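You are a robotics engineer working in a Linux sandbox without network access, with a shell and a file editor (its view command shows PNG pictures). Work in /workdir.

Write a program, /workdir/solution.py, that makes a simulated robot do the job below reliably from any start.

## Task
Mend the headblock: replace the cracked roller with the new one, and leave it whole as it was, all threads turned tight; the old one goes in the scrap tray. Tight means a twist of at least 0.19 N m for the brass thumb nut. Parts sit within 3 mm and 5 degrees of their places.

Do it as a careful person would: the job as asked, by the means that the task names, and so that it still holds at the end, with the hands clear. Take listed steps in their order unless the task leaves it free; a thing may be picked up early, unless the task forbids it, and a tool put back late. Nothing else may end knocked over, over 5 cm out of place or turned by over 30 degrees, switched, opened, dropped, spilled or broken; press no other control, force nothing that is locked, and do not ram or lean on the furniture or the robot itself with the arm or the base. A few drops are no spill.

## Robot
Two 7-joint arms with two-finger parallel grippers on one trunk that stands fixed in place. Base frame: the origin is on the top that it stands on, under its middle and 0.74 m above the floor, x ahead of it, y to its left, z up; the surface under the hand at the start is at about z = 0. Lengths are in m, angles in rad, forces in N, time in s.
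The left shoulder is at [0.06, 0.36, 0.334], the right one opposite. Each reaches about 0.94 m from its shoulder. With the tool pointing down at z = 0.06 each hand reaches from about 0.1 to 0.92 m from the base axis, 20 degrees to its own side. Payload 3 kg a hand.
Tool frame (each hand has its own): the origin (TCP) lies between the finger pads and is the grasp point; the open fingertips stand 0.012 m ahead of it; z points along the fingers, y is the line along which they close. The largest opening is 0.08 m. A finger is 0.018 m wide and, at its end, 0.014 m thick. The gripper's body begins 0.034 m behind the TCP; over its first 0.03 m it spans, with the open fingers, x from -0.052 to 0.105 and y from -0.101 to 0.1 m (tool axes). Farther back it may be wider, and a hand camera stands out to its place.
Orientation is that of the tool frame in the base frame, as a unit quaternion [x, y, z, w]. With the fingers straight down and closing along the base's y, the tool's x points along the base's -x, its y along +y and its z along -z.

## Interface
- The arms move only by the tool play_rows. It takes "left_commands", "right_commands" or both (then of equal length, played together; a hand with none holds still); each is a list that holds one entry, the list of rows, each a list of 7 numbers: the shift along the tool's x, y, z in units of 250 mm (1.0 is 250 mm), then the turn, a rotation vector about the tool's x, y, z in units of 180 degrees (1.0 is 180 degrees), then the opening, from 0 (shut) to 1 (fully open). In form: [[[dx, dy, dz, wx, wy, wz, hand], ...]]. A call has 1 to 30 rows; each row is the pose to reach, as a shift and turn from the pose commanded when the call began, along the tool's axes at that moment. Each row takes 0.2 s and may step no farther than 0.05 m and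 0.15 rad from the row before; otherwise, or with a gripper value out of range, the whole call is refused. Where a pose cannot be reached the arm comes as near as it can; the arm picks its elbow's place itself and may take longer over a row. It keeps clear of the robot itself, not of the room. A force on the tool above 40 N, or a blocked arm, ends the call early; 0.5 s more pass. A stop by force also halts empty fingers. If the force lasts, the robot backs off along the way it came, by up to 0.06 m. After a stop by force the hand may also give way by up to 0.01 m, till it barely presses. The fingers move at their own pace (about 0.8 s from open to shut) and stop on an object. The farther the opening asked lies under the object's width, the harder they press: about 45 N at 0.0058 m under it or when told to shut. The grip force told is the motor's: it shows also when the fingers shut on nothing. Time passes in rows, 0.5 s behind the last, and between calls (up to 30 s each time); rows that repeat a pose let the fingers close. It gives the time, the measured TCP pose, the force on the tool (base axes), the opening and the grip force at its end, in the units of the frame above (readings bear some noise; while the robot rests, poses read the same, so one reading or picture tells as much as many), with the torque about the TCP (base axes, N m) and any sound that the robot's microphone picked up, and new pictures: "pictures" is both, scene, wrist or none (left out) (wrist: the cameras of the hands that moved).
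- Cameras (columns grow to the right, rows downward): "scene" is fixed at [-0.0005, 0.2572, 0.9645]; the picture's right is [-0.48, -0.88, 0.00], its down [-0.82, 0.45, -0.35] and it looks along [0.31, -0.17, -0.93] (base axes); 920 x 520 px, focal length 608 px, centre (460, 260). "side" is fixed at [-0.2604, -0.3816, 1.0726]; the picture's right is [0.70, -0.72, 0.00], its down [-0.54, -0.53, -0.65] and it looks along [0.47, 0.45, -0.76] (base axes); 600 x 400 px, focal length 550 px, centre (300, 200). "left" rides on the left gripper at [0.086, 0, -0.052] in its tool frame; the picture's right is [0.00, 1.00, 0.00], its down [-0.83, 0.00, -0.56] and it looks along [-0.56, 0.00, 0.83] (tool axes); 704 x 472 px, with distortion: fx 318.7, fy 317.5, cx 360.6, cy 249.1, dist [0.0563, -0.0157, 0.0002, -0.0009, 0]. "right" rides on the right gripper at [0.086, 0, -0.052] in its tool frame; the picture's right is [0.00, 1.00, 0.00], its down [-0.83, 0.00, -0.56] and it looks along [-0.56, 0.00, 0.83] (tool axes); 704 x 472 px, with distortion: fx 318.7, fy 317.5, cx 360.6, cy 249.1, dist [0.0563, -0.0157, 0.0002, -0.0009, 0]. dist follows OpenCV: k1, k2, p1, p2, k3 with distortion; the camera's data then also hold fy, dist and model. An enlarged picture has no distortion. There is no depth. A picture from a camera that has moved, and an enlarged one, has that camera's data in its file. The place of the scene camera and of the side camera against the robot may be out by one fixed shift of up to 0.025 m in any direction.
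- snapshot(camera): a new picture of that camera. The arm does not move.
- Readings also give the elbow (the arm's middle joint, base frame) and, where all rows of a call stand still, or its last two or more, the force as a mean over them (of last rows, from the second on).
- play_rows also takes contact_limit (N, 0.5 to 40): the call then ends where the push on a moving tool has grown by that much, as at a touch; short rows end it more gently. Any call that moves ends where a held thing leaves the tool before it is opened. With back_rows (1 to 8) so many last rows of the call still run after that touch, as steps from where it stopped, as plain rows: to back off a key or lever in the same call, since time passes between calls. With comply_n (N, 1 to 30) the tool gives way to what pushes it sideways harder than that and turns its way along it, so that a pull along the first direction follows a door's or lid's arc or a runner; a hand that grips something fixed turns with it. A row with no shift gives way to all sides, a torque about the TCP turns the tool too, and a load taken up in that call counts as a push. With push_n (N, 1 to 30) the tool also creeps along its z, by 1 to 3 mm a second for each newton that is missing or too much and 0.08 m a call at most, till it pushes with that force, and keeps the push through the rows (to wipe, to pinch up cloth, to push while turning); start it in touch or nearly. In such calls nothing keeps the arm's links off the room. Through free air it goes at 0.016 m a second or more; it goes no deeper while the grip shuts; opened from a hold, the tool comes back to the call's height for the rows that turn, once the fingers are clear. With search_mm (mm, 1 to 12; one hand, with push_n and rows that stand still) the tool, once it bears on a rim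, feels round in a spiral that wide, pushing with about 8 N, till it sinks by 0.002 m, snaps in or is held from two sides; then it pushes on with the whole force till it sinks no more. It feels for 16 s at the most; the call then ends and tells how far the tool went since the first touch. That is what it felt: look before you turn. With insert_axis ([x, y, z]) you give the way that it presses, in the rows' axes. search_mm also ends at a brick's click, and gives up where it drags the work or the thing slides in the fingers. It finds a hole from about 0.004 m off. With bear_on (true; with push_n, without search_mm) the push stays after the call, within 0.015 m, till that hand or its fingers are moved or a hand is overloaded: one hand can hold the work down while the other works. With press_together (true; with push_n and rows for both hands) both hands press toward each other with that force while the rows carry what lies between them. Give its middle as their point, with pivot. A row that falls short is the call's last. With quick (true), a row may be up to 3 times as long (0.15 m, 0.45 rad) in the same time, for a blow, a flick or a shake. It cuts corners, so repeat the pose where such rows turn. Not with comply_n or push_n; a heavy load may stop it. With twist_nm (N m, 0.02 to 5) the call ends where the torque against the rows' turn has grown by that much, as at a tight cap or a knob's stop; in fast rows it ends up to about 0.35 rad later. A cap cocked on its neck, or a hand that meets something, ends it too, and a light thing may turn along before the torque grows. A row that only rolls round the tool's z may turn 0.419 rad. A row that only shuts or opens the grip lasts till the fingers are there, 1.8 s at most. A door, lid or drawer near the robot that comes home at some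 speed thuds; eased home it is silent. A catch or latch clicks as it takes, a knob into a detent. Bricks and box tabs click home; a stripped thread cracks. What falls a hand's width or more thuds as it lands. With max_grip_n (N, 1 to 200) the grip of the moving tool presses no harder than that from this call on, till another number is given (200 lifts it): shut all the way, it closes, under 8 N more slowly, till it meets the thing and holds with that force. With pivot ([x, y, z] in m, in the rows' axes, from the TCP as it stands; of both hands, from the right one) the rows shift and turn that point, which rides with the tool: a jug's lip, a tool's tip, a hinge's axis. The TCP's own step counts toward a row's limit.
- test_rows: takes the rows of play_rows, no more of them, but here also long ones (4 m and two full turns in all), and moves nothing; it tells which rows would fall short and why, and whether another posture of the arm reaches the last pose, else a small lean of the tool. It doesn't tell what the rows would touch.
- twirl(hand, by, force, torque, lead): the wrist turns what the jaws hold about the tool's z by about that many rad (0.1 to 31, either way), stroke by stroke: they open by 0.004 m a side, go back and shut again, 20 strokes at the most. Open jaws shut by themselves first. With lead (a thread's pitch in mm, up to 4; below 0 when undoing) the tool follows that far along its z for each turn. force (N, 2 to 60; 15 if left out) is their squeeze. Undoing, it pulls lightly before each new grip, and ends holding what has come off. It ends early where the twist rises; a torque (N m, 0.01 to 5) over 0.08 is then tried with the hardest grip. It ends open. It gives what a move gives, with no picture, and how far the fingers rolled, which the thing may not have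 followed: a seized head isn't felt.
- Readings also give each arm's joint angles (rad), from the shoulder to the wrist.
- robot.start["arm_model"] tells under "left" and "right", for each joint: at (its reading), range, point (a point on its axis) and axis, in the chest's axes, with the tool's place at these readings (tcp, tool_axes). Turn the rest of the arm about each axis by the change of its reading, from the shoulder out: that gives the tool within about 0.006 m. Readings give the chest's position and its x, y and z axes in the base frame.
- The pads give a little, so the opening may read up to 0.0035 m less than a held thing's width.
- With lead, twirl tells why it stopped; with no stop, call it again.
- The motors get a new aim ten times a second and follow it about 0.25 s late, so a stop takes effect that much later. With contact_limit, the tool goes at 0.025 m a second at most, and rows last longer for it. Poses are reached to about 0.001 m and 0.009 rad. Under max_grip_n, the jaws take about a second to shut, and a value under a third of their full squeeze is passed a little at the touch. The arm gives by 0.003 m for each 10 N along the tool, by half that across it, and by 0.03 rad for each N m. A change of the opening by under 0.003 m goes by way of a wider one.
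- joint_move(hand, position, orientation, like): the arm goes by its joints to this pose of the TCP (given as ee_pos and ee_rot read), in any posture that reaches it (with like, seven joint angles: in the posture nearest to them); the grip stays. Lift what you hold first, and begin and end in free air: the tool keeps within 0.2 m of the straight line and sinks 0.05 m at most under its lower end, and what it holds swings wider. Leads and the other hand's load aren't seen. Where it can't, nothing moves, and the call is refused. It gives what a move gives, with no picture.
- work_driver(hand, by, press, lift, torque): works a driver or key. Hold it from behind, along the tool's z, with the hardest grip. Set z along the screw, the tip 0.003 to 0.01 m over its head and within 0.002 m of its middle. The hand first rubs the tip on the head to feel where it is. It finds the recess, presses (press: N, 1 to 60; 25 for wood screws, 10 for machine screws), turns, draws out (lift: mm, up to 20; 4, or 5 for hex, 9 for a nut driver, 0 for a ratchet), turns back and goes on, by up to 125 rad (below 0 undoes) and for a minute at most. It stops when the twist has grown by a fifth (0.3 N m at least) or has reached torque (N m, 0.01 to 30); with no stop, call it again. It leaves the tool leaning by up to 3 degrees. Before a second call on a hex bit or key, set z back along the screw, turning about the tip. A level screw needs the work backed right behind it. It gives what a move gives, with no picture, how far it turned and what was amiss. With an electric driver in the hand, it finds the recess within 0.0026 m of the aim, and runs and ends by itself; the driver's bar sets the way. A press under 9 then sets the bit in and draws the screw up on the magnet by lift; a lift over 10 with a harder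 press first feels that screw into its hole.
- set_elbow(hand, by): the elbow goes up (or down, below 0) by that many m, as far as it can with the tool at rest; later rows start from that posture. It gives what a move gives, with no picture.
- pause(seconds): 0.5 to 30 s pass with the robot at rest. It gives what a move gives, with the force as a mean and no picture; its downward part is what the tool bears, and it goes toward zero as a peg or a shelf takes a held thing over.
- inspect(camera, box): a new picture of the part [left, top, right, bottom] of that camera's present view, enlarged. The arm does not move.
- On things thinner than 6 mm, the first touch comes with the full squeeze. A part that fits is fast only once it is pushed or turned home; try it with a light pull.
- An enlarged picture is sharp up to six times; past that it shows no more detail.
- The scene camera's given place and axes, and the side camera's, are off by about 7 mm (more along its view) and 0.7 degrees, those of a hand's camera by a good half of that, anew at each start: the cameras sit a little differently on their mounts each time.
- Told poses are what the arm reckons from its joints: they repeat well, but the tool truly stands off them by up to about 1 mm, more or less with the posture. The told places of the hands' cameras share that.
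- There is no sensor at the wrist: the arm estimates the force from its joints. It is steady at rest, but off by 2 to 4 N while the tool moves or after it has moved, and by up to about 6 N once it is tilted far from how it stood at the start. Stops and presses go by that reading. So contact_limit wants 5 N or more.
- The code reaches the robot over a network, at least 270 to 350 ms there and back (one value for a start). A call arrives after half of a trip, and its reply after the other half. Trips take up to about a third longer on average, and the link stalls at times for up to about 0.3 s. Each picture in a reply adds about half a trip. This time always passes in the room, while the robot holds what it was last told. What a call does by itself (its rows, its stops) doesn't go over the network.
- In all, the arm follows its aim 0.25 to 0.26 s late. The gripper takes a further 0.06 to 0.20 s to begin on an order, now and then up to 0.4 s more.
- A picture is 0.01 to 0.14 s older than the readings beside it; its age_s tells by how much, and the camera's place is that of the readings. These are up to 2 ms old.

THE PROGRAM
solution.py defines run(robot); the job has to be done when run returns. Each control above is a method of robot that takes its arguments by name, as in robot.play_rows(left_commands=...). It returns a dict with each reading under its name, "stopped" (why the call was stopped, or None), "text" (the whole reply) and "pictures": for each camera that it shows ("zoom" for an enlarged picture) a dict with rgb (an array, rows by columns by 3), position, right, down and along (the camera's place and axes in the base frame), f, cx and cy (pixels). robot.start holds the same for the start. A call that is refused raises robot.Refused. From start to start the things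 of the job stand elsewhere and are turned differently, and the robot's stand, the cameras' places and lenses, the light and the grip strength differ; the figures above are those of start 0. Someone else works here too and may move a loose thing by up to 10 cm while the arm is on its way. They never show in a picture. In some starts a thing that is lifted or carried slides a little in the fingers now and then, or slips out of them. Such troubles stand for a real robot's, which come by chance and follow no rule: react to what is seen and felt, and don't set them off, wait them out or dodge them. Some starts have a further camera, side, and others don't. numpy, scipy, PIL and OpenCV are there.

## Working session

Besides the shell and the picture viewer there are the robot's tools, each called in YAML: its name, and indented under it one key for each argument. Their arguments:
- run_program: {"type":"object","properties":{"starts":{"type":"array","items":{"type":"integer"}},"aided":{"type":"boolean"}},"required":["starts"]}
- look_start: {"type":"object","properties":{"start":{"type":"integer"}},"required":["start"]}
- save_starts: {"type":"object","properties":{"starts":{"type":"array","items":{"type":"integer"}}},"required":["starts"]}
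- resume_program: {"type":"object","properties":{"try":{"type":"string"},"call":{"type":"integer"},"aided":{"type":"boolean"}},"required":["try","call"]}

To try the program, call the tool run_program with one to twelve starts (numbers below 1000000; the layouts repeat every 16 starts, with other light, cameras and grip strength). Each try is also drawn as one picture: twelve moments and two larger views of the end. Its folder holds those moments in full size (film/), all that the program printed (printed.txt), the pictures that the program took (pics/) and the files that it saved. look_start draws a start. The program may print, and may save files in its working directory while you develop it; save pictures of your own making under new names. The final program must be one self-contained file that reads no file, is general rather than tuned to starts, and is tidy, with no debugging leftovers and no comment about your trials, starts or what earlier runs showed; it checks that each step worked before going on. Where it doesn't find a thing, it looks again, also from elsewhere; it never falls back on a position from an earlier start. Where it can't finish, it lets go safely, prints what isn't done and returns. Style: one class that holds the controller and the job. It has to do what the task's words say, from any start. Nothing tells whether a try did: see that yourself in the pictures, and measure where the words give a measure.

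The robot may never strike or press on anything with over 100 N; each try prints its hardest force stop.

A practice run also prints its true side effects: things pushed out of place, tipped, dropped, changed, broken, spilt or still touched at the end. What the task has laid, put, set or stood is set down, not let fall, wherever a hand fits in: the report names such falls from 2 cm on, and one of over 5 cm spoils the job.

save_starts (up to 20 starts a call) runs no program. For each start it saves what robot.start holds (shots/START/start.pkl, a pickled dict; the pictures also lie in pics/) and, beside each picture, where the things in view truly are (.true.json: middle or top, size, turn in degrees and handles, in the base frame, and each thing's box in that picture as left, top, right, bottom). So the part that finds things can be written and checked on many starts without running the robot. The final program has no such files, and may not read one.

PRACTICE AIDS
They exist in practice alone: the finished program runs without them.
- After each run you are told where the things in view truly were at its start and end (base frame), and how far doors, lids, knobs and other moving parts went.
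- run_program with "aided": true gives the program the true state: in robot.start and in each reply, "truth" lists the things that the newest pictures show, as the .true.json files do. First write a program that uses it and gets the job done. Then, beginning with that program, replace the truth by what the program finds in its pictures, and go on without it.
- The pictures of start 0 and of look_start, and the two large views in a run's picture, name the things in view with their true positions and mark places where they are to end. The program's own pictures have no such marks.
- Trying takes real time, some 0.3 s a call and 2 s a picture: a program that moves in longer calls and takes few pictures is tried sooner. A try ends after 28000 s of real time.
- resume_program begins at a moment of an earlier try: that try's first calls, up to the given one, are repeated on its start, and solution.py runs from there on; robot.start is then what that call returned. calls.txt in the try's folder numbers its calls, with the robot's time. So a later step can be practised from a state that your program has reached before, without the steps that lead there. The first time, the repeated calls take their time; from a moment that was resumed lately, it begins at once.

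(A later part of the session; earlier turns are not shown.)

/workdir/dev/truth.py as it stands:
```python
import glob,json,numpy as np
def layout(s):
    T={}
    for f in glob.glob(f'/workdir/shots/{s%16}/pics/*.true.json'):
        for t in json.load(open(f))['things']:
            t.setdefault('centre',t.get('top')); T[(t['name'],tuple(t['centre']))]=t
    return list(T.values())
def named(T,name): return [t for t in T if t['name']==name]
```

```bash
cd /workdir; cat dev/d_job.py; cat dev/e_dev.py dev/f_run.py dev/build.py
```

```text
    # ------------------------------------------------------------ what stands where

    def seat_of(self, part):
        bearing = bearing_of(self.block)
        if part is self.cover:
            bearing = self.cover_bearing + wrapped(bearing - self.cover_bearing, np.pi)
        return placed(carried(self.block, part.seat), spun(bearing))

    def pose_of(self, part):
        return self.seat_of(part) if part.seated else part.pose

    def tops(self, *without):
        """Points on the tops of all that the hand has to miss."""
        things = [(BLOCK, self.block), (LEAFLET, self.leaflet), (SCRAP_TRAY, self.scrap_tray), (SPARES_TRAY, self.spares_tray)]
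        things += [(part.shape, self.pose_of(part)) for part in self.parts if self.block and part is not self.held]
        things = [(shape, pose) for shape, pose in things if pose]
        levels = np.cumprod(~self.empty, axis=2).sum(2)
        others = (ROOM[:, :, 0] + 0.015 * levels[..., None] * UP)[levels > 0]
        for shape, pose in things:
            others = others[~over(others, shape, pose, 0.02)]
        skipped = [self.pose_of(part).at for part in without]
        return np.vstack([others] + [carried(pose, shape.tops) for shape, pose in things
                                     if not any(np.array_equal(pose.at, at) for at in skipped)])

    def look(self):
        view = view_of(self.call('snapshot', camera=self.hand)['pictures'][self.hand], self.mount)
        self.shot = getattr(self, 'shot', 0) + 1; self.note('look', self.shot, self.measured().at)  # dev
        self.record()  # dev
        tool = self.measured()
        for side in (-1, 1):
            hide(view, carried(tool, finger_corners(self.reading('gripper_width'), side)))
        self.check_hold()
        if self.held:
            self.check_grip(view)
            hide(view, carried(joined(tool, self.grip), corners_of(self.held.shape)))
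        self.empty |= seen_empty(view)
        return view

    def check_grip(self, view):
        """Finds how the held part sits between the fingers now."""
        tool, shape = self.measured(), self.held.shape
        expected = joined(tool, self.grip)
        found = fit([view], shape, expected, (0.0005, 0.0002, 0.0005, 0.002, 0.02, 0.002))
        self.note('grip', self.held.name, 'q %.2f' % found.quality, gap_between(expected, found) * [1e3, 1e3, 1e3, 57, 57, 57], 'w', self.reading('gripper_width'))  # dev

    def sight(self, views, shape, middle, reach, yaws=(0.0,), least=0.3):
        """The believable sightings, leaving out what is only printed on the leaflet."""
        found = sightings(views, shape, middle, reach, yaws)
        self.note('sight', [name for name, value in globals().items() if value is shape], *['| %s c%.2f q%.2f' % (pose.at, pose.colour, pose.quality) for pose in found])  # dev
        return [pose for pose in found if pose.merit > least
                and (shape is LEAFLET or not self.leaflet or not over(pose.at, LEAFLET, self.leaflet))]

    def survey(self, stations=STATIONS):
        """Looks over the whole table from high up."""
        self.openings[self.hand] = FULL_OPENING
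        self.shift(at_height(self.aim.at, max(self.aim.at[2], 0.2 if self.leaflet else 0.38)))
        tops, self.views = self.tops(), []
        self.empty[:] = False
        for point, yaw, lean in stations:
            pose = placed(point, pointing_down(np.radians(yaw), np.radians(lean)))
            plans = self.plans([[pose]], [0], tops, FULL_OPENING)
            if plans and self.travel(plans[0], tops):
                self.views.append(self.look())
        if not self.views:
            raise Trouble('the camera gets no view of the table')
        self.map_table()

    def map_table(self):
        half_turn = np.radians(np.arange(0, 180, 8))
        for name, shape, yaws in (('leaflet', LEAFLET, np.radians(np.arange(-160, -19, 4))),
                                  ('scrap_tray', SCRAP_TRAY, half_turn), ('spares_tray', SPARES_TRAY, half_turn)):
            found = [pose for pose in self.sight(self.views, shape, TABLE, TABLE_REACH, yaws, 0.15) if pose.colour > 0.65]
            if found:
                setattr(self, name, found[0])

    def find_block(self, views, reach=0.14):
        """Looks for the headblock around its last place; tells whether it showed."""
        yaws = bearing_of(self.block) + np.radians(np.arange(-48, 49, 4))
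        if self.cover.seated:
            found = self.sight(views, COVER, at_height(self.block.at, COVER_SEAT), reach, yaws, 0.2)
        else:
            found = self.sight(views, BLOCK, self.block.at, reach, np.append(yaws, yaws + np.pi), 0.15)
        if found:
            self.block = placed(at_height(found[0].at, 0), found[0].axes)
        return bool(found)

    def find_loose(self, part, views, middle, reach):
        """Looks for a part that stands on the table or in a tray; tells whether it showed."""
        shape = part.shape
        yaws = np.radians(np.arange(0, 180, 5)) if shape is COVER else (0.0,)
        found = self.sight(views, shape, at_height(middle, shape.half[2] + 0.002), reach, yaws)
        taken = [other.pose.at for other in self.parts if other is not part and not other.seated and other.pose]
        found = [pose for pose in found if all(apart(pose.at, at) > 0.015 for at in taken)]
        if not found:
            return False
        best = min((pose for pose in found if pose.merit > 0.7 * found[0].merit), key=lambda pose: apart(pose.at, middle))
        best = refined(views, shape, placed(at_height(best.at, self.floor_at(best.at) + shape.half[2]), best.axes),
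                       0.003, turn=0.02 * (shape is COVER))
        before = bearing_of(part.pose) if part.pose else 0.0
        part.pose = placed(best.at, spun(before + wrapped(bearing_of(best) - before, np.pi)))
        return True

    def floor_at(self, point):
        trays = ((SCRAP_TRAY, self.scrap_tray), (SPARES_TRAY, self.spares_tray))
        return TRAY_FLOOR * any(pose and over(point, shape, pose) for shape, pose in trays)

    def find(self, part, views):
        """Looks for a part around its last place; tells whether it showed."""
        return self.find_block(views) if part.seated else self.find_loose(part, views, part.pose.at, 0.14)

    def search(self, part):
        """Looks for a part all over the table, from more places if need be."""
        for stations in (STATIONS, MORE_STATIONS):
            self.survey(stations)
            self.find_block(self.views, 0.2)
            if self.find_block(self.views, 0.25) if part.seated else self.find_loose(part, self.views, TABLE, TABLE_REACH):
                return
        raise Trouble(f'the {part.name} is not to be seen')

    def look_down_on(self, point, height, yaw=None, ahead=0.0):
        """A view of the point from about that height, with the camera looking toward yaw if one is given."""
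        yaws = np.radians(np.arange(0, 360, 30)) if yaw is None else yaw + np.radians([0, -15, 15, -30, 30])
        wanted = yaw_of(self.aim.axes) if yaw is None else yaw
        choices = [(turn, lift) for turn in yaws for lift in (0, 0.04, 0.09)]
        poses = [[placed(at_height(point, height + lift) + ahead * heading(turn), pointing_down(turn))] for turn, lift in choices]
        costs = [0.005 * abs(wrapped(turn - wanted)) + 0.1 * lift for turn, lift in choices]
        tops = self.tops()
        self.go(self.plans(poses, costs, tops, FULL_OPENING), tops)
        return self.look()

    def prepare(self):
        """Finds the headblock and, by looking at it from all sides, how the camera sits on the hand."""
        self.mount[:] = 0
        for stations in (STATIONS, MORE_STATIONS):
            self.survey(stations)
            found = self.sight(self.views, CLOSED_BLOCK, TABLE, TABLE_REACH, np.radians(np.arange(0, 180, 6)), 0.1)
            found = [pose for pose in found if pose.colour > 0.6]
            if found:
                break
        else:
            raise Trouble('the headblock is not to be seen')
        self.block, views, guesses = found[0], [], []
        front = wrapped(bearing_of(self.block) + np.pi / 2, np.pi)
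        for turn, height, ahead in ((0, 0.21, 0), (0, 0.125, 0.025), (60, 0.15, 0), (120, 0.14, 0.01), (180, 0.125, 0.025), (180, 0.2, 0)):
            try:
                view = self.look_down_on(self.block.at, height, front + np.radians(turn), ahead)
            except Trouble:
                continue
            yaws = bearing_of(self.block) + np.radians(np.arange(-32, 33, 4))
            found = self.sight([view], CLOSED_BLOCK, self.block.at, 0.13, yaws, 0.2)
            if found:
                self.block = placed(at_height(found[0].at, 0), found[0].axes)
                views.append(view)
                guesses.append(self.block)
        if len(views) < 4:
            raise Trouble('the camera gets too few views of the headblock')
        self.block = calibrate(views, CLOSED_BLOCK, guesses)
        qualities = [fit([view], CLOSED_BLOCK, self.block, [0] * 6, rounds=1).quality for view in views]
        self.note('mount', np.degrees(self.mount[:3]), self.mount[3:] * 1e3, np.array(qualities), self.block.at)  # dev
        if min(qualities) < 0.45:
            raise Trouble('the views of the headblock disagree')
        self.cover_bearing = bearing_of(self.block)
        self.map_table()
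        if not self.find_loose(self.new_roller, self.views, TABLE, TABLE_REACH):
            self.search(self.new_roller)

    # ------------------------------------------------------------ taking and putting down

    def lower(self, goal, beyond=0.0, step=0.005):
        """Goes down to the goal, or a little beyond, till it touches; tells how far above the goal it ended."""
        self.shift(goal.at - beyond * UP, goal.axes, step, touching=True, contact_limit=6)
        gap = self.measured().at[2] - goal.at[2]
        self.note('lower', 'gap %.1f' % (gap * 1e3), self.reading('wrist_force'))  # dev
        return gap

    def grasp_pose(self, part, pose, yaw):
        half = part.shape.half[2]
        return placed(pose.at + max(half + 0.0005, FINGERTIP + 0.0025 - half) * UP, pointing_down(yaw))

    def yaws_for(self, part, pose, on_block):
        """The yaws of the hand at which its fingers fit around the part."""
        if part is self.cover:
            return bearing_of(pose) + np.array([0, np.pi])
        if part.shape is not NUT and on_block:
            return bearing_of(self.block) + np.radians([55, 62, 70, 235, 242, 250])
        return np.radians(np.arange(0, 360, 22.5))

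    def approach(self, poses, part, strokes=0):
        """Travels to a place high over one of the poses. With strokes (1: undoing, -1: doing up) the hand
        is given the widest swing that there is room for. Returns the pose and that swing."""
        tops, opening = self.tops(*([] if part is self.held else [part])), 2 * part.shape.half[1] + 0.012
        if strokes:
            tops = tops[~over(tops, BLOCK, self.block)]
        ranked = []
        for eighths in (6, 5, 4, 3, 2, 1) if strokes else (0,):
            turns = strokes * np.arange(1, 2 * eighths + 1) * np.pi / 8
            sequences = [[raised(pose, 0.12), raised(pose, 0.04), pose] + [placed(pose.at, spun(turn) @ pose.axes) for turn in turns]
                         for pose in poses]
            costs = [0.001 * abs(wrapped(yaw_of(pose.axes) - yaw_of(self.aim.axes))) + 0.002 * (6 - eighths) for pose in poses]
            plans = self.plans(sequences, costs, tops, opening)
            for plan in plans:
                plan.swing = eighths * np.pi / 4
            ranked = sorted(ranked + plans[:2 if strokes else 4], key=lambda plan: -plan.score)
            if plans and min(plans[0].margin, plans[0].room) > 0.012:
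                break
        plan = self.go(ranked, self.tops())
        return plan.poses[2], plan.swing

    def fetch(self, part, strokes=0):
        """Finds the part and shuts the fingers on it. Returns the swing that the hand has there."""
        self.openings[self.hand] = 2 * part.shape.half[1] + (0.011 if part is self.old_roller else 0.016)
        for _ in range(4):
            planned = self.pose_of(part)
            grasps = [self.grasp_pose(part, planned, yaw) for yaw in self.yaws_for(part, planned, part.seated)]
            grasp, swing = self.approach(grasps, part, strokes)
            views = [self.look()]
            if not self.find(part, views):
                opening = self.openings[self.hand]
                self.search(part)
                self.openings[self.hand] = opening
                continue
            pose = self.pose_of(part)
            turn = wrapped(bearing_of(pose) - bearing_of(planned)) * (part.seated or part is self.cover)
            if apart(pose.at, planned.at) > 0.012 or abs(turn) > 0.15:
                continue
            hover = raised(self.grasp_pose(part, pose, yaw_of(grasp.axes) + turn), 0.04)
            self.shift(hover.at, hover.axes)
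            views.append(self.look())
            found = refined(views, part.shape, pose, 0.002, 0.006 if strokes else 0.001, 0.01 * (part is self.cover))
            self.note('fetch', part.name, 'q %.2f' % found.quality, found.at, (found.at - pose.at) * 1e3, self.true(part, found))  # dev
            if found.quality > 0.45:
                break
        else:
            raise Trouble(f'the {part.name} is not where it seemed to be')
        yaw = yaw_of(hover.axes) + wrapped(bearing_of(found) - bearing_of(pose))
        grasp = self.grasp_pose(part, found, yaw)
        self.shift(grasp.at + 0.022 * UP, grasp.axes)
        if self.lower(grasp) > 0.0015 and self.lower(grasp) > 0.0015:
            raise Trouble(f'the fingers meet something beside the {part.name}')
        width = self.set_jaws(0.0, max_grip_n=SQUEEZE)
        self.note('width', width, self.reading('finger_force'), self.reading('wrist_force'))  # dev
        if not part.shape.widths[0] < width < part.shape.widths[1]:
            raise Trouble(f'the fingers missed the {part.name}')
        part.pose = placed(found.at, spun(yaw + np.pi * np.round(wrapped(bearing_of(found) - yaw) / np.pi) * (part is self.cover)))
        self.grip = within(placed(self.measured().at, grasp.axes), part.pose)
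        self.grip.at[1] = 0.0
        return swing

    def lift(self, part, slowly=0.0):
        """Takes up the part that the fingers are shut on, slowly for as long as it is on a pin."""
        self.held, part.seated = part, False
        if slowly and not self.shift(self.aim.at + slowly * UP, step=0.005, touching=True, contact_limit=9):
            raise Trouble(f'the {part.name} sticks')
        self.shift(self.aim.at + 0.02 * UP)

    def tool_for(self, pose):
        """The pose of the tool that brings the held part to the given one."""
        axes = pose.axes @ self.grip.axes.T
        return placed(pose.at - axes @ self.grip.at, axes)

    def resting(self, point, tool_axes):
        """The pose of the tool at which the held part touches down on the point."""
< truncated lines 263-306 >
...OVER else [0.0])
        if shape is not COVER:
            places = [(point, yaw, cost) for point, _, cost in places for yaw in yaws]
        if not places:
            raise Trouble(f'there is no room for the {self.held.name}')
        self.put_down([self.resting(point, pointing_down(yaw)) for point, yaw, _ in places],
                      [cost + 0.001 * abs(wrapped(yaw - yaw_of(self.aim.axes))) for _, yaw, cost in places])

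    # ------------------------------------------------------------ threads

    def roll(self, turn, rise=0.0, step=0.4, **limits):
        """Turns the hand about its own axis, anticlockwise from above; tells whether it got all the way."""
        count = int(np.ceil(abs(turn) / step))
        poses = [joined(self.aim, placed([0, 0, -share * rise], spun(-share * turn))) for share in np.arange(1, count + 1) / count]
        return self.play(poses, touching=True, **limits)

    def regrip(self, turn):
        """Lets go of the nut, turns the hand by that much and takes the nut again."""
        count, opening = int(np.ceil(abs(turn) / 0.4)), 0.037
        poses = [joined(self.aim, placed([0, 0, 0], spun(-share * turn))) for share in np.arange(count + 1) / count]
        self.play(poses + [poses[-1]] * 2, [opening] * (count + 2) + [0.0], touching=True)
        width = self.reading('gripper_width')
        self.note('regrip', width, self.measured().at, self.reading('wrist_force'), self.reading('wrist_torque')[2])  # dev
        if not NUT.widths[0] < width < NUT.widths[1]:
            raise Trouble('the fingers lost the nut')

    def is_free(self):
        """Tries with a light pull whether the nut has left its thread."""
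        start, before = self.aim, self.measured().at[2]
        self.shift(start.at + 0.002 * UP, touching=True)
        self.note('pull', (self.measured().at[2] - before) * 1e3, self.reading('wrist_force'))  # dev
        if self.measured().at[2] - before > 0.0011:
            return True
        self.shift(start.at, touching=True)
        return False

    def unscrew(self, nut):
        swing = self.fetch(nut, strokes=1)
        height, rise = max(nut.pose.at[2] - NUT_SEAT, 0.0), PITCH * swing / (2 * np.pi)
        while height < 2 * THREAD:
            if not self.roll(swing, np.clip(THREAD - height, 0, rise)):
                raise Trouble('the nut does not turn')
            height += rise
            if height > THREAD + 0.0007 and self.is_free():
                return
            self.regrip(-swing)
        raise Trouble('the nut does not come off')

    def screw_tight(self, swing):
        """Turns the nut that the fingers hold on its stud down until the twist shows that it is tight."""
        height, left, idle, firm = THREAD, swing, [self.reading('wrist_torque')[2]], 0
        while height > -0.003:
            if left < 0.04:
                self.regrip(swing)
                idle.append(self.reading('wrist_torque')[2])
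                left = swing
            before = yaw_of(self.aim.axes)
            turn = min(left, 0.05) if firm else left
            drop = np.clip(height, 0, PITCH * turn / (2 * np.pi))
            whole = self.roll(-turn, -drop, 0.4 if height > 0.001 else 0.2, **({} if firm else {'twist_nm': 0.26}))
            turn = turn if whole else np.clip((before - yaw_of(self.aim.axes) + 0.1) % (2 * np.pi) - 0.1, 0, turn)
            left, height = left - turn, height - PITCH * turn / (2 * np.pi)
            twist = self.reading('wrist_torque')[2] - np.median(idle)
            self.note('turn', whole, 'h %.2f' % (height * 1e3), 'twist %.2f' % twist, 'base %.2f' % np.median(idle), firm, self.reading('gripper_width'), self.reading('wrist_force'))  # dev
            twists = (twists if firm else []) + [twist]
            if len(twists) > 1 and min(twists[-2:]) > 0.3 or len(twists) > 3 and np.mean(twists[-4:]) > 0.31:
                return
            firm = (firm or not whole or twist > 0.26) and not (len(twists) > 3 and np.mean(twists[-4:]) < 0.1)
        raise Trouble('the nut does not get tight')

    # ------------------------------------------------------------ putting parts on their pins

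    def seat_now(self, part, views):
        """The part's seat, measured afresh in the views; None if it doesn't show there."""
        if part.shape is NUT:
            stud = placed(at_height(self.seat_of(part).at, 0), self.block.axes)
            found = refined(views, STUD, stud, 0.002)
            self.note('stud', 'q %.2f' % found.quality, found.at, (found.at - stud.at) * 1e3)  # dev
            return placed(at_height(found.at, NUT_SEAT + THREAD), found.axes) if found.quality > 0.35 else None
        found = refined(views, BLOCK, self.block, 0.0015, turn=0.01)
        self.note('block', 'q %.2f' % found.quality, found.at, (found.at - self.block.at) * 1e3)  # dev
        if found.quality < 0.3:
            return None
        self.block = placed(at_height(found.at, 0), found.axes)
        return self.seat_of(part)

    def tools_for_seat(self, part, seat):
        if part is self.cover:
            return [self.tool_for(seat)]
        return [self.tool_for(placed(seat.at, spun(yaw))) for yaw in self.yaws_for(part, seat, True)]

    def mount_part(self, part, strokes=0):
        """Brings the held part down over its pin or pins. Returns the swing that the hand has there."""
        for _ in range(4):
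            views = []
            if part is self.cover:
                views.append(self.look_beside_cover())
                if not self.find_block(views):
                    raise Trouble('the headblock is not to be seen')
            planned = self.block
            tool, swing = self.approach(self.tools_for_seat(part, self.seat_of(part)), part, strokes)
            view = self.look()
            if part is not self.cover:
                views.append(view)
                if not self.find_block(views):
                    raise Trouble('the headblock is not to be seen')
            turn = wrapped(bearing_of(self.block) - bearing_of(planned))
            if apart(self.block.at, planned.at) > 0.012 or abs(turn) > 0.15:
                continue
            axes = spun(turn) @ tool.axes @ self.grip.axes
            self.shift(self.tool_for(placed(self.seat_of(part).at, axes)).at + 0.05 * UP, axes @ self.grip.axes.T)
            views.append(self.look())
            seat = self.seat_now(part, views)
            if seat:
                break
        else:
            raise Trouble(f'the seat of the {part.name} does not show')
        goal = self.tool_for(seat if part is self.cover else placed(seat.at, axes))
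        depth = {NUT_SEAT: 0.0065, COVER_SEAT: 0.016, ROLLER_SEAT: 0.026}[part.seat[2]]
        for offset in PECKS:
            self.shift(goal.at + offset + (depth + 0.004) * UP, goal.axes, touching=offset.any())
            if self.lower(placed(goal.at + offset, goal.axes), 0.003, 0.003) < 0.0025:
                self.record()  # dev
                return swing
            self.shift(at_height(self.aim.at, goal.at[2] + depth + 0.004), step=0.01, touching=True)
        raise Trouble(f'the {part.name} does not go on')

    def look_beside_cover(self):
        """A view of the open headblock past the cover in the hand."""
        tool = self.tool_for(self.seat_of(self.cover))
        poses = [[placed(at_height(tool.at, height) + aside * tool.axes[:, 1], tool.axes)]
                 for aside in (-0.12, 0.12) for height in (0.14, 0.17)]
        tops = self.tops()
        self.go(self.plans(poses, [0, 0.003] * 2, tops, 0.05), tops)
        return self.look()

    def leave_seated(self, part):
        """Lets go of the part on its seat and makes sure by eye that it sits there."""
        self.release(0.008)
        part.seated = True
        views = []
        for rise in (0.04, 0.08):
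            self.shift(self.aim.at + rise * UP)
            views.append(self.look())
        seat = self.seat_of(part)
        found = refined(views, part.shape, seat, 0.002, 0.003, 0.01 * (part is self.cover))
        self.note('seated', part.name, 'q %.2f' % found.quality, (found.at - seat.at) * 1e3, self.true(part, found))  # dev
        if found.quality < 0.4 or abs(found.at[2] - seat.at[2]) > 0.0015:
            part.seated = part.shape is NUT
            raise Trouble(f'the {part.name} does not sit right')

    # ------------------------------------------------------------ the steps of the job

    def take_off_nut(self, nut):
        if nut.seated:
            self.unscrew(nut)
            self.lift(nut, 0.008)
            self.set_aside()

    def take_off_cover(self):
        if self.cover.seated:
            self.fetch(self.cover)
            self.lift(self.cover, 0.025)
            self.set_aside()

    def find_open_block(self):
        for stations in (None, STATIONS, MORE_STATIONS):
            if stations:
                self.survey(stations)
            if self.find_block(self.views if stations else [self.look_down_on(self.block.at, 0.18)]):
                return
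        raise Trouble('the open headblock is not to be seen')

    def find_scrap_tray(self):
        """Looks at the scrap tray from above; tells whether the cracked roller lies in it."""
        for stations in (None, STATIONS, MORE_STATIONS):
            if stations:
                self.survey(stations)
            if self.scrap_tray:
                view = self.look_down_on(self.scrap_tray.at, 0.19)
                found = self.sight([view], SCRAP_TRAY, self.scrap_tray.at, 0.14, np.radians(np.arange(0, 180, 8)), 0.2)
                if found and found[0].colour > 0.65:
                    self.scrap_tray = found[0]
                    return view
        raise Trouble('the scrap tray is not to be seen')

    def is_scrapped(self):
        view = self.find_scrap_tray()
        return self.find_loose(self.old_roller, [view], self.scrap_tray.at, 0.06) \
            and over(self.old_roller.pose.at, SCRAP_TRAY, self.scrap_tray)

    def scrap_old_roller(self):
        roller = self.old_roller
        if not roller.seated and self.is_scrapped():
            return
        slowly = 0.028 * roller.seated
        self.fetch(roller)
        self.lift(roller, slowly)
        self.find_scrap_tray()
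        choices = [(np.array([x, y, TRAY_FLOOR]), yaw, lean) for x, y in ((0, 0), (-0.02, 0), (0.02, 0), (0, -0.015), (0, 0.015))
                   for yaw in np.radians(np.arange(0, 360, 30)) for lean in (0, 0.2, 0.4)]
        self.put_down([self.resting(carried(self.scrap_tray, at), pointing_down(yaw, lean)) for at, yaw, lean in choices],
                      [0.1 * np.hypot(*at[:2]) + 0.02 * lean + 0.0005 * abs(wrapped(yaw - yaw_of(self.aim.axes))) for at, yaw, lean in choices])
        if not self.is_scrapped():
            raise Trouble('the cracked roller is not in the scrap tray')

    def put_on(self, part):
        if not part.seated:
            self.fetch(part)
            self.lift(part)
            self.mount_part(part)
            self.leave_seated(part)

    def put_on_nut(self, nut):
        if nut.seated:
            swing = self.fetch(nut, strokes=-1)
        else:
            self.fetch(nut)
            self.lift(nut)
            swing = self.mount_part(nut, strokes=-1)
            self.held, nut.seated = None, True
        self.screw_tight(swing)
        self.held = nut
        self.leave_seated(nut)

    def let_go(self):
        """Sets down what the hand holds and gets the hand clear."""
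        if self.held:
            try:
                self.shift(self.aim.at + 0.03 * UP, step=0.005, contact_limit=9)
                self.set_aside()
            except Trouble as trouble:
                print(f'While setting down: {trouble}.')
        if self.held:
            self.lower(placed(at_height(self.aim.at, FINGERTIP), self.aim.axes))
            self.release()
        if self.openings[self.hand] == 0:
            self.set_jaws(min(max(self.reading('gripper_width'), 0.03) + 0.01, FULL_OPENING))
        self.shift(at_height(self.aim.at, max(self.aim.at[2], 0.16)))

    def attempt(self, name, step, *arguments):
        for _ in range(5):
            try:
                self.note('STEP', name)  # dev
                step(*arguments)
                return True
            except Trouble as trouble:
                print(f'{name}: {trouble}.')
                self.note('TROUBLE', trouble)  # dev
                self.let_go()
        return False

    def mend(self):
        steps = [('find the headblock', self.prepare),
                 ('take off the first nut', self.take_off_nut, self.nuts[0]),
                 ('take off the second nut', self.take_off_nut, self.nuts[1]),
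                 ('take off the cover', self.take_off_cover),
                 ('look into the headblock', self.find_open_block),
                 ('put the cracked roller in the scrap tray', self.scrap_old_roller),
                 ('put the new roller on', self.put_on, self.new_roller),
                 ('put the cover on', self.put_on, self.cover),
                 ('do up the first nut', self.put_on_nut, self.nuts[0]),
                 ('do up the second nut', self.put_on_nut, self.nuts[1]),
                 ('see that the cracked roller is still in the tray', self.scrap_old_roller)]
        self.park('left')
        while steps and self.attempt(*steps[0]):
            steps.pop(0)
        self.let_go()
        print('Not done: ' + '; '.join(step[0] for step in steps) if steps else 'The headblock is mended.')

    def note(self, *what):  # dev
        np.set_printoptions(precision=4, suppress=True, linewidth=200)  # dev
        with open('log.txt', 'a') as log:  # dev
            print('%.1f' % self.state['time_s'], *what, file=log)  # dev

    def record(self):  # dev
        import pickle  # dev
        keep = {key: value for key, value in self.__dict__.items() if key not in ('robot', 'views', 'state', 'arms')}  # dev
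        keep['empty'] = np.packbits(self.empty)  # dev
        keep['state'] = {key: value for key, value in self.state.items() if key not in ('pictures', 'arm_model', 'text')}  # dev
        with open('states.pkl', 'ab') as out:  # dev
            pickle.dump(keep, out)  # dev

    def true(self, part, pose):  # dev
        things = [thing for thing in self.state.get('truth', []) if part.name in thing['name'] and 'centre' in thing]  # dev
        return 'true off %s' % (1e3 * min((pose.at - thing['centre'] for thing in things), key=np.linalg.norm)).round(1) if things else ''  # dev


def run(robot):
    HeadblockMender(robot).mend()
import sys,re
final=len(sys.argv)>1
R=lambda n:open(f'/workdir/dev/{n}.py').read().strip('\n')
s=R('a_geom')+'\n\n\n'+R('b_vision')+'\n\n\n'+R('c_motion')+'\n\n'+R('d_job')+'\n'+('' if final else '\n'+R('e_dev')+'\n')+'\n\n'+R('f_run')+'\n'
if final: s=''.join(l for l in s.splitlines(True) if not l.rstrip().endswith('# dev'))
compile(s,'solution.py','exec'); open('/workdir/solution.py','w').write(s); print(len(s.splitlines()),'lines')
```

```bash
cd /workdir; sed -n 256,312p dev/d_job.py; cat dev/lib.py; cat dev/mont.py
```

```text
    def tool_for(self, pose):
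        """The pose of the tool that brings the held part to the given one."""
        axes = pose.axes @ self.grip.axes.T
        return placed(pose.at - axes @ self.grip.at, axes)

    def resting(self, point, tool_axes):
        """The pose of the tool at which the held part touches down on the point."""
        axes = tool_axes @ self.grip.axes
        return self.tool_for(placed(point + np.abs(axes[2]) @ self.held.shape.half * UP, axes))

    def release(self, by=0.012):
        part, self.held = self.held, None
        pose = joined(self.measured(), self.grip)
        part.pose = placed(pose.at, spun(bearing_of(pose)))
        self.set_jaws(min(2 * part.shape.half[1] + by, FULL_OPENING))

    def free_places(self, shape, yaws):
        """Bare places on the table, near the headblock and well apart: (point, yaw, cost)."""
        feet = [disc(0.1, 0, *arm.points[0, :2]) for arm in self.arms.values()] + [disc(0.07, 0)]
        tree = cKDTree(np.vstack([self.tops()] + feet)[:, :2])
        points = ROOM[12:50:2, 16:96:2, 0].reshape(-1, 3)
        points = points[np.all([apart(points, arm.points[0]) > 0.1 for arm in self.arms.values()], axis=0)]
        spine = np.linspace(-1, 1, 7) * (shape.half[0] - shape.half[1])
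        places = []
        for yaw in yaws:
            room = tree.query((points[:, None] + np.outer(spine, heading(yaw)))[..., :2])[0].min(1) - shape.half[1]
            costs = 0.03 * apart(points, self.block.at) + 0.5 * np.maximum(0.045 - room, 0) + np.where(room < 0.015, np.inf, 0)
            for _ in range(8):
                best = costs.argmin()
                if np.isfinite(costs[best]):
                    places.append((points[best], yaw, costs[best]))
                costs = np.where(apart(points, points[best]) < 0.05, np.inf, costs)
        return places

    def put_down(self, rests, costs):
        """Sets the held part down at one of the tool's poses."""
        tops, opening = self.tops(), 2 * self.held.shape.half[1] + 0.012
        load_only = [[raised(rest, 0.05), raised(rest, 0.006)] for rest in rests]
        rest = rests[self.go(self.plans(load_only, costs, tops, opening), tops).index]
        self.look()
        self.shift(rest.at + 0.014 * UP)
        if self.lower(rest, 0.006, 0.003) > 0.004 and self.lower(rest, 0.006, 0.003) > 0.004:
            self.shift(self.aim.at + 0.05 * UP)
            raise Trouble(f'something is in the way of the {self.held.name}')
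        self.release()
        self.shift(self.aim.at + 0.05 * UP)

    def set_aside(self):
        shape = self.held.shape
        yaws = np.radians(np.arange(0, 360, 30))
        places = self.free_places(shape, yaws if shape is COVER else [0.0])
        if shape is not COVER:
            places = [(point, yaw, cost) for point, _, cost in places for yaw in yaws]
        if not places:
            raise Trouble(f'there is no room for the {self.held.name}')
        self.put_down([self.resting(point, pointing_down(yaw)) for point, yaw, _ in places],
                      [cost + 0.001 * abs(wrapped(yaw - yaw_of(self.aim.axes))) for _, yaw, cost in places])
import sys,pickle,glob,json,time
sys.path.insert(0,'/workdir/dev')
from truth import *
for _f in ('a_geom','b_vision'):
    exec(compile(open(f'/workdir/dev/{_f}.py').read(),_f+'.py','exec'))
np.set_printoptions(precision=4,suppress=True,linewidth=170)
def load(f):
    if f.endswith('.pkl'): return pickle.load(open(f,'rb'))
    p=json.load(open(f[:-4]+'.json')); p['rgb']=cv2.imread(f)[...,::-1].copy(); return p
def draw(view, items, zoom=3, pad=25, size=None):
    eye=eye_of(view); P=[]
    for shape,pose in items:
        p,_=edges_of(shape,(eye.at-pose.at)@pose.axes); P.append(project(view,carried(pose,p)))
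    P=np.vstack(P); H,W=view.clear.shape; P=P[(P>0).all(1)&(P<[W,H]).all(1)]
    if not len(P): return np.zeros((size or 50,size or 50,3),np.uint8)
    lo=np.maximum(P.min(0)-pad,0).astype(int); hi=np.minimum(P.max(0)+pad,[W,H]).astype(int)
    im=(view.rgb*(0.6+0.4*view.clear[...,None]))[lo[1]:hi[1],lo[0]:hi[0],::-1].astype(np.uint8)
    if size: zoom=size/max(im.shape[:2])
    im=cv2.resize(im,None,fx=zoom,fy=zoom,interpolation=cv2.INTER_CUBIC)
    for x,y in (P-lo+.5)*zoom-.5: cv2.circle(im,(int(round(x*8)),int(round(y*8))),8,(255,0,255),-1,cv2.LINE_AA,3)
    if size:
        o=np.zeros((size,size,3),np.uint8); im=im[:size,:size]; o[:im.shape[0],:im.shape[1]]=im; im=o
    return im
def sheet(ims,cols,out='/workdir/tmp/a.png'):
    h=max(i.shape[0] for i in ims); w=max(i.shape[1] for i in ims)
    ims=[np.pad(i,((0,h-i.shape[0]),(0,w-i.shape[1]),(0,0))) for i in ims]
    while len(ims)%cols: ims.append(ims[0]*0)
    cv2.imwrite(out,np.vstack([np.hstack(ims[i:i+cols]) for i in range(0,len(ims),cols)]))
def shp(**k): return shaped(**k)
def response(views, shape, poses):
    """mean contrast exactly on the model's edges"""
    tot=[]
    for v,p in zip(views,poses if isinstance(poses,list) else [poses]*len(views)):
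        f=probe(v,shape,p,0)
        if f: tot.append(firmness(f.contrast[:,0]).mean()+0.002*f.change[:,0].mean())
    return np.mean(tot) if tot else 0
def tune(views, make, x0, steps, poses):
    from scipy.optimize import minimize
    x0=np.array(x0,float); steps=np.array(steps,float)
    r=minimize(lambda d:-response(views,make(*(x0+d*steps)),poses),np.zeros(len(x0)),method='Nelder-Mead',options=dict(initial_simplex=np.vstack([np.zeros(len(x0)),np.eye(len(x0))]),xatol=.02,fatol=1e-4))
    return (x0+r.x*steps),-r.fun
def mk(f,mount,opening=.08):
    p=load(f); v=view_of(p,mount)
    if 'ee' in p:
        tool=placed(p['ee'][0],Rotation.from_quat(p['ee'][1]).as_matrix())
        for side in (-1,1): hide(v,carried(tool,finger_corners(opening,side)))
    return v
import sys, cv2, numpy as np
# usage: mont.py out cols scale files...
out, cols, sc = sys.argv[1], int(sys.argv[2]), float(sys.argv[3])
ims = []
for f in sys.argv[4:]:
    im = cv2.imread(f); im = cv2.resize(im, None, fx=sc, fy=sc, interpolation=cv2.INTER_AREA)
    cv2.putText(im, '/'.join(f.split('/')[-3::2])[-32:], (4, 14), 0, 0.45, (0, 255, 255), 1); ims.append(im)
H = max(i.shape[0] for i in ims); W = max(i.shape[1] for i in ims)
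rows = (len(ims)+cols-1)//cols
M = np.zeros((rows*H, cols*W, 3), np.uint8)
for k, im in enumerate(ims): M[k//cols*H:k//cols*H+im.shape[0], k%cols*W:k%cols*W+im.shape[1]] = im
cv2.imwrite(out, M)
```

```bash
cd /workdir; tail -n 45 runs/013_start0/log.txt; echo; tail -n 40 runs/013_start5/log.txt; ls runs/013_start0 runs/013_start0/pics; tail -n 50 runs/013_start0/calls.txt | cut -c1-260
```

```text
36.5 mount [ 0.0629  0.2748 -0.3636] [4.8293 4.3117 4.7598] [0.8973 0.7905 0.8833 0.7883 0.9193 0.92  ] [0.3112 0.1556 0.    ]
36.5 sight ['LEAFLET'] | [0.5016 0.1326 0.0001] c1.16 q0.65 | [0.5059 0.0269 0.0002] c0.72 q0.45 | [0.5484 0.3151 0.0001] c0.65 q0.08
36.5 sight ['SCRAP_TRAY'] | [ 0.1827 -0.0437  0.0002] c1.00 q0.64 | [ 0.1818 -0.0437 -0.    ] c0.99 q0.64 | [ 0.1818 -0.0437 -0.0001] c1.00 q0.63
36.5 sight ['SPARES_TRAY'] | [0.217  0.3599 0.    ] c1.00 q0.95 | [0.217  0.3598 0.0001] c1.00 q0.95 | [0.2128 0.3601 0.0002] c0.67 q0.12
36.5 sight ['NEW_ROLLER'] | [0.208  0.1588 0.0119] c1.09 q0.75 | [ 0.4919 -0.4898  0.0121] c0.70 q0.31 | [ 0.253  -0.4895  0.0121] c0.66 q0.13
36.5 STEP take off the first nut
36.5 plan 1 margin 0.060 room 0.033 [0.3182 0.2333 0.0725] yaw 22
43.7 look 10 [0.3185 0.2334 0.192 ]
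43.7 sight ['COVER'] | [0.3122 0.1594 0.0523] c0.79 q0.83 | [0.3952 0.1326 0.0527] c0.70 q0.41 | [0.4173 0.2071 0.0526] c0.54 q0.25
45.6 look 11 [0.3195 0.2375 0.1123]
45.6 fetch nut q 0.91 [0.3187 0.2331 0.0653] [-0.5381 -3.9817  0.292 ] true off [-0.3  0.1  0.3]
49.0 lower gap -0.7 [-0.7 -1.1  0.3]
50.8 width 0.025 30.5 [-1.2 -0.6 -0.1]
59.0 regrip 0.0246 [0.3192 0.2333 0.0738] [-0.2  4.1 -2.4] 0.02
67.7 regrip 0.0246 [0.3188 0.2334 0.0746] [-0.3 -0.4 -0.1] 0.09
76.1 regrip 0.0246 [0.3191 0.2331 0.0753] [-0.4  0.2 -0.6] 0.09
85.7 regrip 0.0246 [0.3189 0.2331 0.0762] [-0.7  0.5 -0.9] 0.16
94.4 regrip 0.0246 [0.3182 0.2328 0.0765] [ 0.7  0.4 -1.5] 0.07
102.6 regrip 0.0246 [0.3191 0.2332 0.0777] [-1.6  0.7 -1.6] 0.11
111.1 regrip 0.0246 [0.3188 0.233  0.078 ] [-1.1  1.5 -0.1] 0.23
119.2 regrip 0.0246 [0.3188 0.2336 0.0788] [-1.8  1.4 -1.3] 0.1
123.5 pull 2.2000000000000073 [-0.6  0.7 -0.8]
126.1 stop stopped in row 1 (right hand): the held thing left the tool; the commanded pose is now the measured one [0.3188 0.2333 0.1095] [0.3187 0.2331 0.1083] [-0.4  1.2 -0.8]
126.1 TROUBLE the nut slipped out of the fingers
128.8 STEP take off the first nut
128.8 STEP take off the second nut
128.8 plan 15 margin 0.071 room 0.044 [0.3053 0.0817 0.0725] yaw -22
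137.1 plan 14 margin 0.045 room 0.044 [0.3053 0.0817 0.0725] yaw -45
139.3 TROUBLE the arm finds no way there
141.2 STEP take off the second nut
141.2 plan 15 margin 0.071 room 0.044 [0.3053 0.0817 0.0725] yaw -22
143.6 plan 14 margin 0.045 room 0.044 [0.3053 0.0817 0.0725] yaw -45
145.8 TROUBLE the arm finds no way there
147.2 STEP take off the second nut
147.2 plan 15 margin 0.071 room 0.044 [0.3053 0.0817 0.0725] yaw -22
149.6 plan 14 margin 0.045 room 0.044 [0.3053 0.0817 0.0725] yaw -45
151.8 TROUBLE the arm finds no way there
153.2 STEP take off the second nut
153.2 plan 15 margin 0.071 room 0.044 [0.3053 0.0817 0.0725] yaw -22
155.6 plan 14 margin 0.045 room 0.044 [0.3053 0.0817 0.0725] yaw -45
157.8 TROUBLE the arm finds no way there
159.1 STEP take off the second nut
159.1 plan 15 margin 0.071 room 0.044 [0.3053 0.0817 0.0725] yaw -22
161.5 plan 14 margin 0.045 room 0.044 [0.3053 0.0817 0.0725] yaw -45
163.8 TROUBLE the arm finds no way there

121.9 regrip 0.0244 [0.2172 0.2023 0.0789] [0.8 0.1 1.3] 0.03
126.3 pull 1.699999999999993 [ 0.3 -0.3 -0.1]
128.7 plan 49 margin 0.047 room 0.023 [ 0.3603 -0.1498  0.0208] yaw 30
137.3 look 12 [ 0.3601 -0.1496  0.0649]
137.3 grip nut q 0.06 [-0.0686  0.0089 -0.1159 -0.0007  0.0366 -0.    ] w 0.0242
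141.1 stop stopped in row 4 (right hand): the force on the tool changed by as much as was asked; the commanded pose now lies on the row's line, as far along as the tool got [ 0.3608 -0.1502  0.0215] [ 0.3603 -0.1498  0.0088] [ 0.2 -0.7 -0.2]
141.1 lower gap 6.7 [ 0.2 -0.7 -0.2]
142.4 stop stopped in row 2 (right hand): the force on the tool changed by as much as was asked; the commanded pose now lies on the row's line, as far along as the tool got [ 0.3607 -0.1503  0.0215] [ 0.3603 -0.1498  0.0088] [ 0.1 -0.3 -0.6]
142.4 lower gap 6.7 [ 0.1 -0.3 -0.6]
143.8 TROUBLE something is in the way of the nut
145.8 plan 49 margin 0.047 room 0.023 [ 0.3603 -0.1498  0.0208] yaw 30
147.5 look 13 [ 0.3604 -0.15    0.0653]
147.5 grip nut q 0.05 [ 0.0017 -0.0076  0.0009  0.0001 -0.0478  0.    ] w 0.0242
150.8 stop stopped in row 5 (right hand): the force on the tool changed by as much as was asked; the commanded pose now lies on the row's line, as far along as the tool got [ 0.3606 -0.1496  0.0213] [ 0.3603 -0.1498  0.0088] [ 0.8 -0.5  1.6]
150.8 lower gap 6.5 [ 0.8 -0.5  1.6]
152.1 stop stopped in row 2 (right hand): the force on the tool changed by as much as was asked; the commanded pose now lies on the row's line, as far along as the tool got [ 0.3606 -0.1497  0.0213] [ 0.3603 -0.1498  0.0088] [-0.1 -1.   3.2]
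152.1 lower gap 6.5 [-0.1 -1.   3.2]
156.6 stop stopped in row 12 (right hand): the force on the tool changed by as much as was asked; the commanded pose now lies on the row's line, as far along as the tool got [ 0.3605 -0.15    0.021 ] [ 0.3606 -0.1497  0.012 ] [ 0.4 -0.1  0.1]
156.6 lower gap 9.0 [ 0.4 -0.1  0.1]
159.8 STEP take off the first nut
159.8 STEP take off the second nut
159.8 plan 1 margin 0.031 room 0.043 [0.2144 0.0437 0.0725] yaw 22
162.5 plan 2 margin 0.031 room 0.043 [0.2144 0.0437 0.0725] yaw 45
164.9 TROUBLE the arm finds no way there
166.9 STEP take off the second nut
166.9 plan 2 margin 0.031 room 0.043 [0.2144 0.0437 0.0725] yaw 45
168.7 plan 1 margin 0.031 room 0.043 [0.2144 0.0437 0.0725] yaw 22
171.1 TROUBLE the arm finds no way there
172.6 STEP take off the second nut
172.6 plan 1 margin 0.031 room 0.043 [0.2144 0.0437 0.0725] yaw 22
174.4 plan 2 margin 0.031 room 0.043 [0.2144 0.0437 0.0725] yaw 45
176.8 TROUBLE the arm finds no way there
178.2 STEP take off the second nut
178.2 plan 2 margin 0.031 room 0.043 [0.2144 0.0437 0.0725] yaw 45
179.8 plan 1 margin 0.031 room 0.043 [0.2144 0.0437 0.0725] yaw 22
182.0 TROUBLE the arm finds no way there
183.4 STEP take off the second nut
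183.4 plan 1 margin 0.031 room 0.043 [0.2144 0.0437 0.0725] yaw 22
185.0 plan 0 margin 0.025 room 0.043 [0.2144 0.0437 0.0725] yaw -0
187.4 TROUBLE the arm finds no way there
runs/013_start0:
calls.txt
film
film.png
log.txt
pics
printed.txt
solution.py
states.pkl

runs/013_start0/pics:
000_left.json
000_left.png
000_right.json
000_right.png
000_scene.json
000_scene.png
000_side.json
000_side.png
007_right.json
007_right.png
011_right.json
011_right.png
014_right.json
014_right.png
018_right.json
018_right.png
022_right.json
022_right.png
025_right.json
025_right.png
029_right.json
029_right.png
032_right.json
032_right.png
036_right.json
036_right.png
040_right.json
040_right.png
042_right.json
042_right.png
42 67.7 s play_rows
43 70.9 s play_rows
44 76.1 s play_rows
45 79.4 s play_rows
46 85.7 s play_rows
47 88.9 s play_rows
48 94.4 s play_rows
49 97.6 s play_rows
50 102.6 s play_rows
51 105.9 s play_rows
52 111.1 s play_rows
53 114.4 s play_rows
54 119.2 s play_rows
55 122.4 s play_rows
56 123.5 s play_rows
57 124.7 s play_rows
58 126.1 s play_rows
59 127.5 s play_rows
60 128.8 s play_rows
61 129.4 s test_rows
62 137.1 s joint_move
63 137.4 s test_rows
64 139.3 s joint_move
65 139.6 s test_rows
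66 141.2 s play_rows
67 141.7 s test_rows
68 143.6 s joint_move
69 143.9 s test_rows
70 145.8 s joint_move
71 146.1 s test_rows
72 147.2 s play_rows
73 147.7 s test_rows
74 149.6 s joint_move
75 149.9 s test_rows
76 151.8 s joint_move
77 152.1 s test_rows
78 153.2 s play_rows
79 153.7 s test_rows
80 155.6 s joint_move
81 155.9 s test_rows
82 157.8 s joint_move
83 158.1 s test_rows
84 159.1 s play_rows
85 159.7 s test_rows
86 161.5 s joint_move
87 161.9 s test_rows
88 163.8 s joint_move
89 164.1 s test_rows
90 165.1 s play_rows
91 166.2 s play_rows
```

```bash
cd /workdir; ls runs/013_start5/pics runs/013_start0/film; cat runs/013_start0/printed.txt | cut -c1-400; python3 dev/mont.py tmp/a.png 2 1 $(ls runs/013_start5/pics/*_right.png | tail -n 4)
```

```text
runs/013_start0/film:
00_0s.png
01_12s.png
02_24s.png
03_36s.png
04_49s.png
05_62s.png
06_86s.png
07_103s.png
08_119s.png
09_137s.png
10_154s.png
11_166s.png

runs/013_start5/pics:
000_left.json
000_left.png
000_right.json
000_right.png
000_scene.json
000_scene.png
000_side.json
000_side.png
007_right.json
007_right.png
011_right.json
011_right.png
014_right.json
014_right.png
018_right.json
018_right.png
022_right.json
022_right.png
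025_right.json
025_right.png
029_right.json
029_right.png
032_right.json
032_right.png
036_right.json
036_right.png
040_right.json
040_right.png
042_right.json
042_right.png
083_right.json
083_right.png
092_right.json
092_right.png
take off the first nut: the nut slipped out of the fingers.
take off the second nut: the arm finds no way there.
take off the second nut: the arm finds no way there.
take off the second nut: the arm finds no way there.
take off the second nut: the arm finds no way there.
take off the second nut: the arm finds no way there.
Not done: take off the second nut; take off the cover; look into the headblock; put the cracked roller in the scrap tray; put the new roller on; put the cover on; do up the first nut; do up the second nut; see that the cracked roller is still in the tray
```

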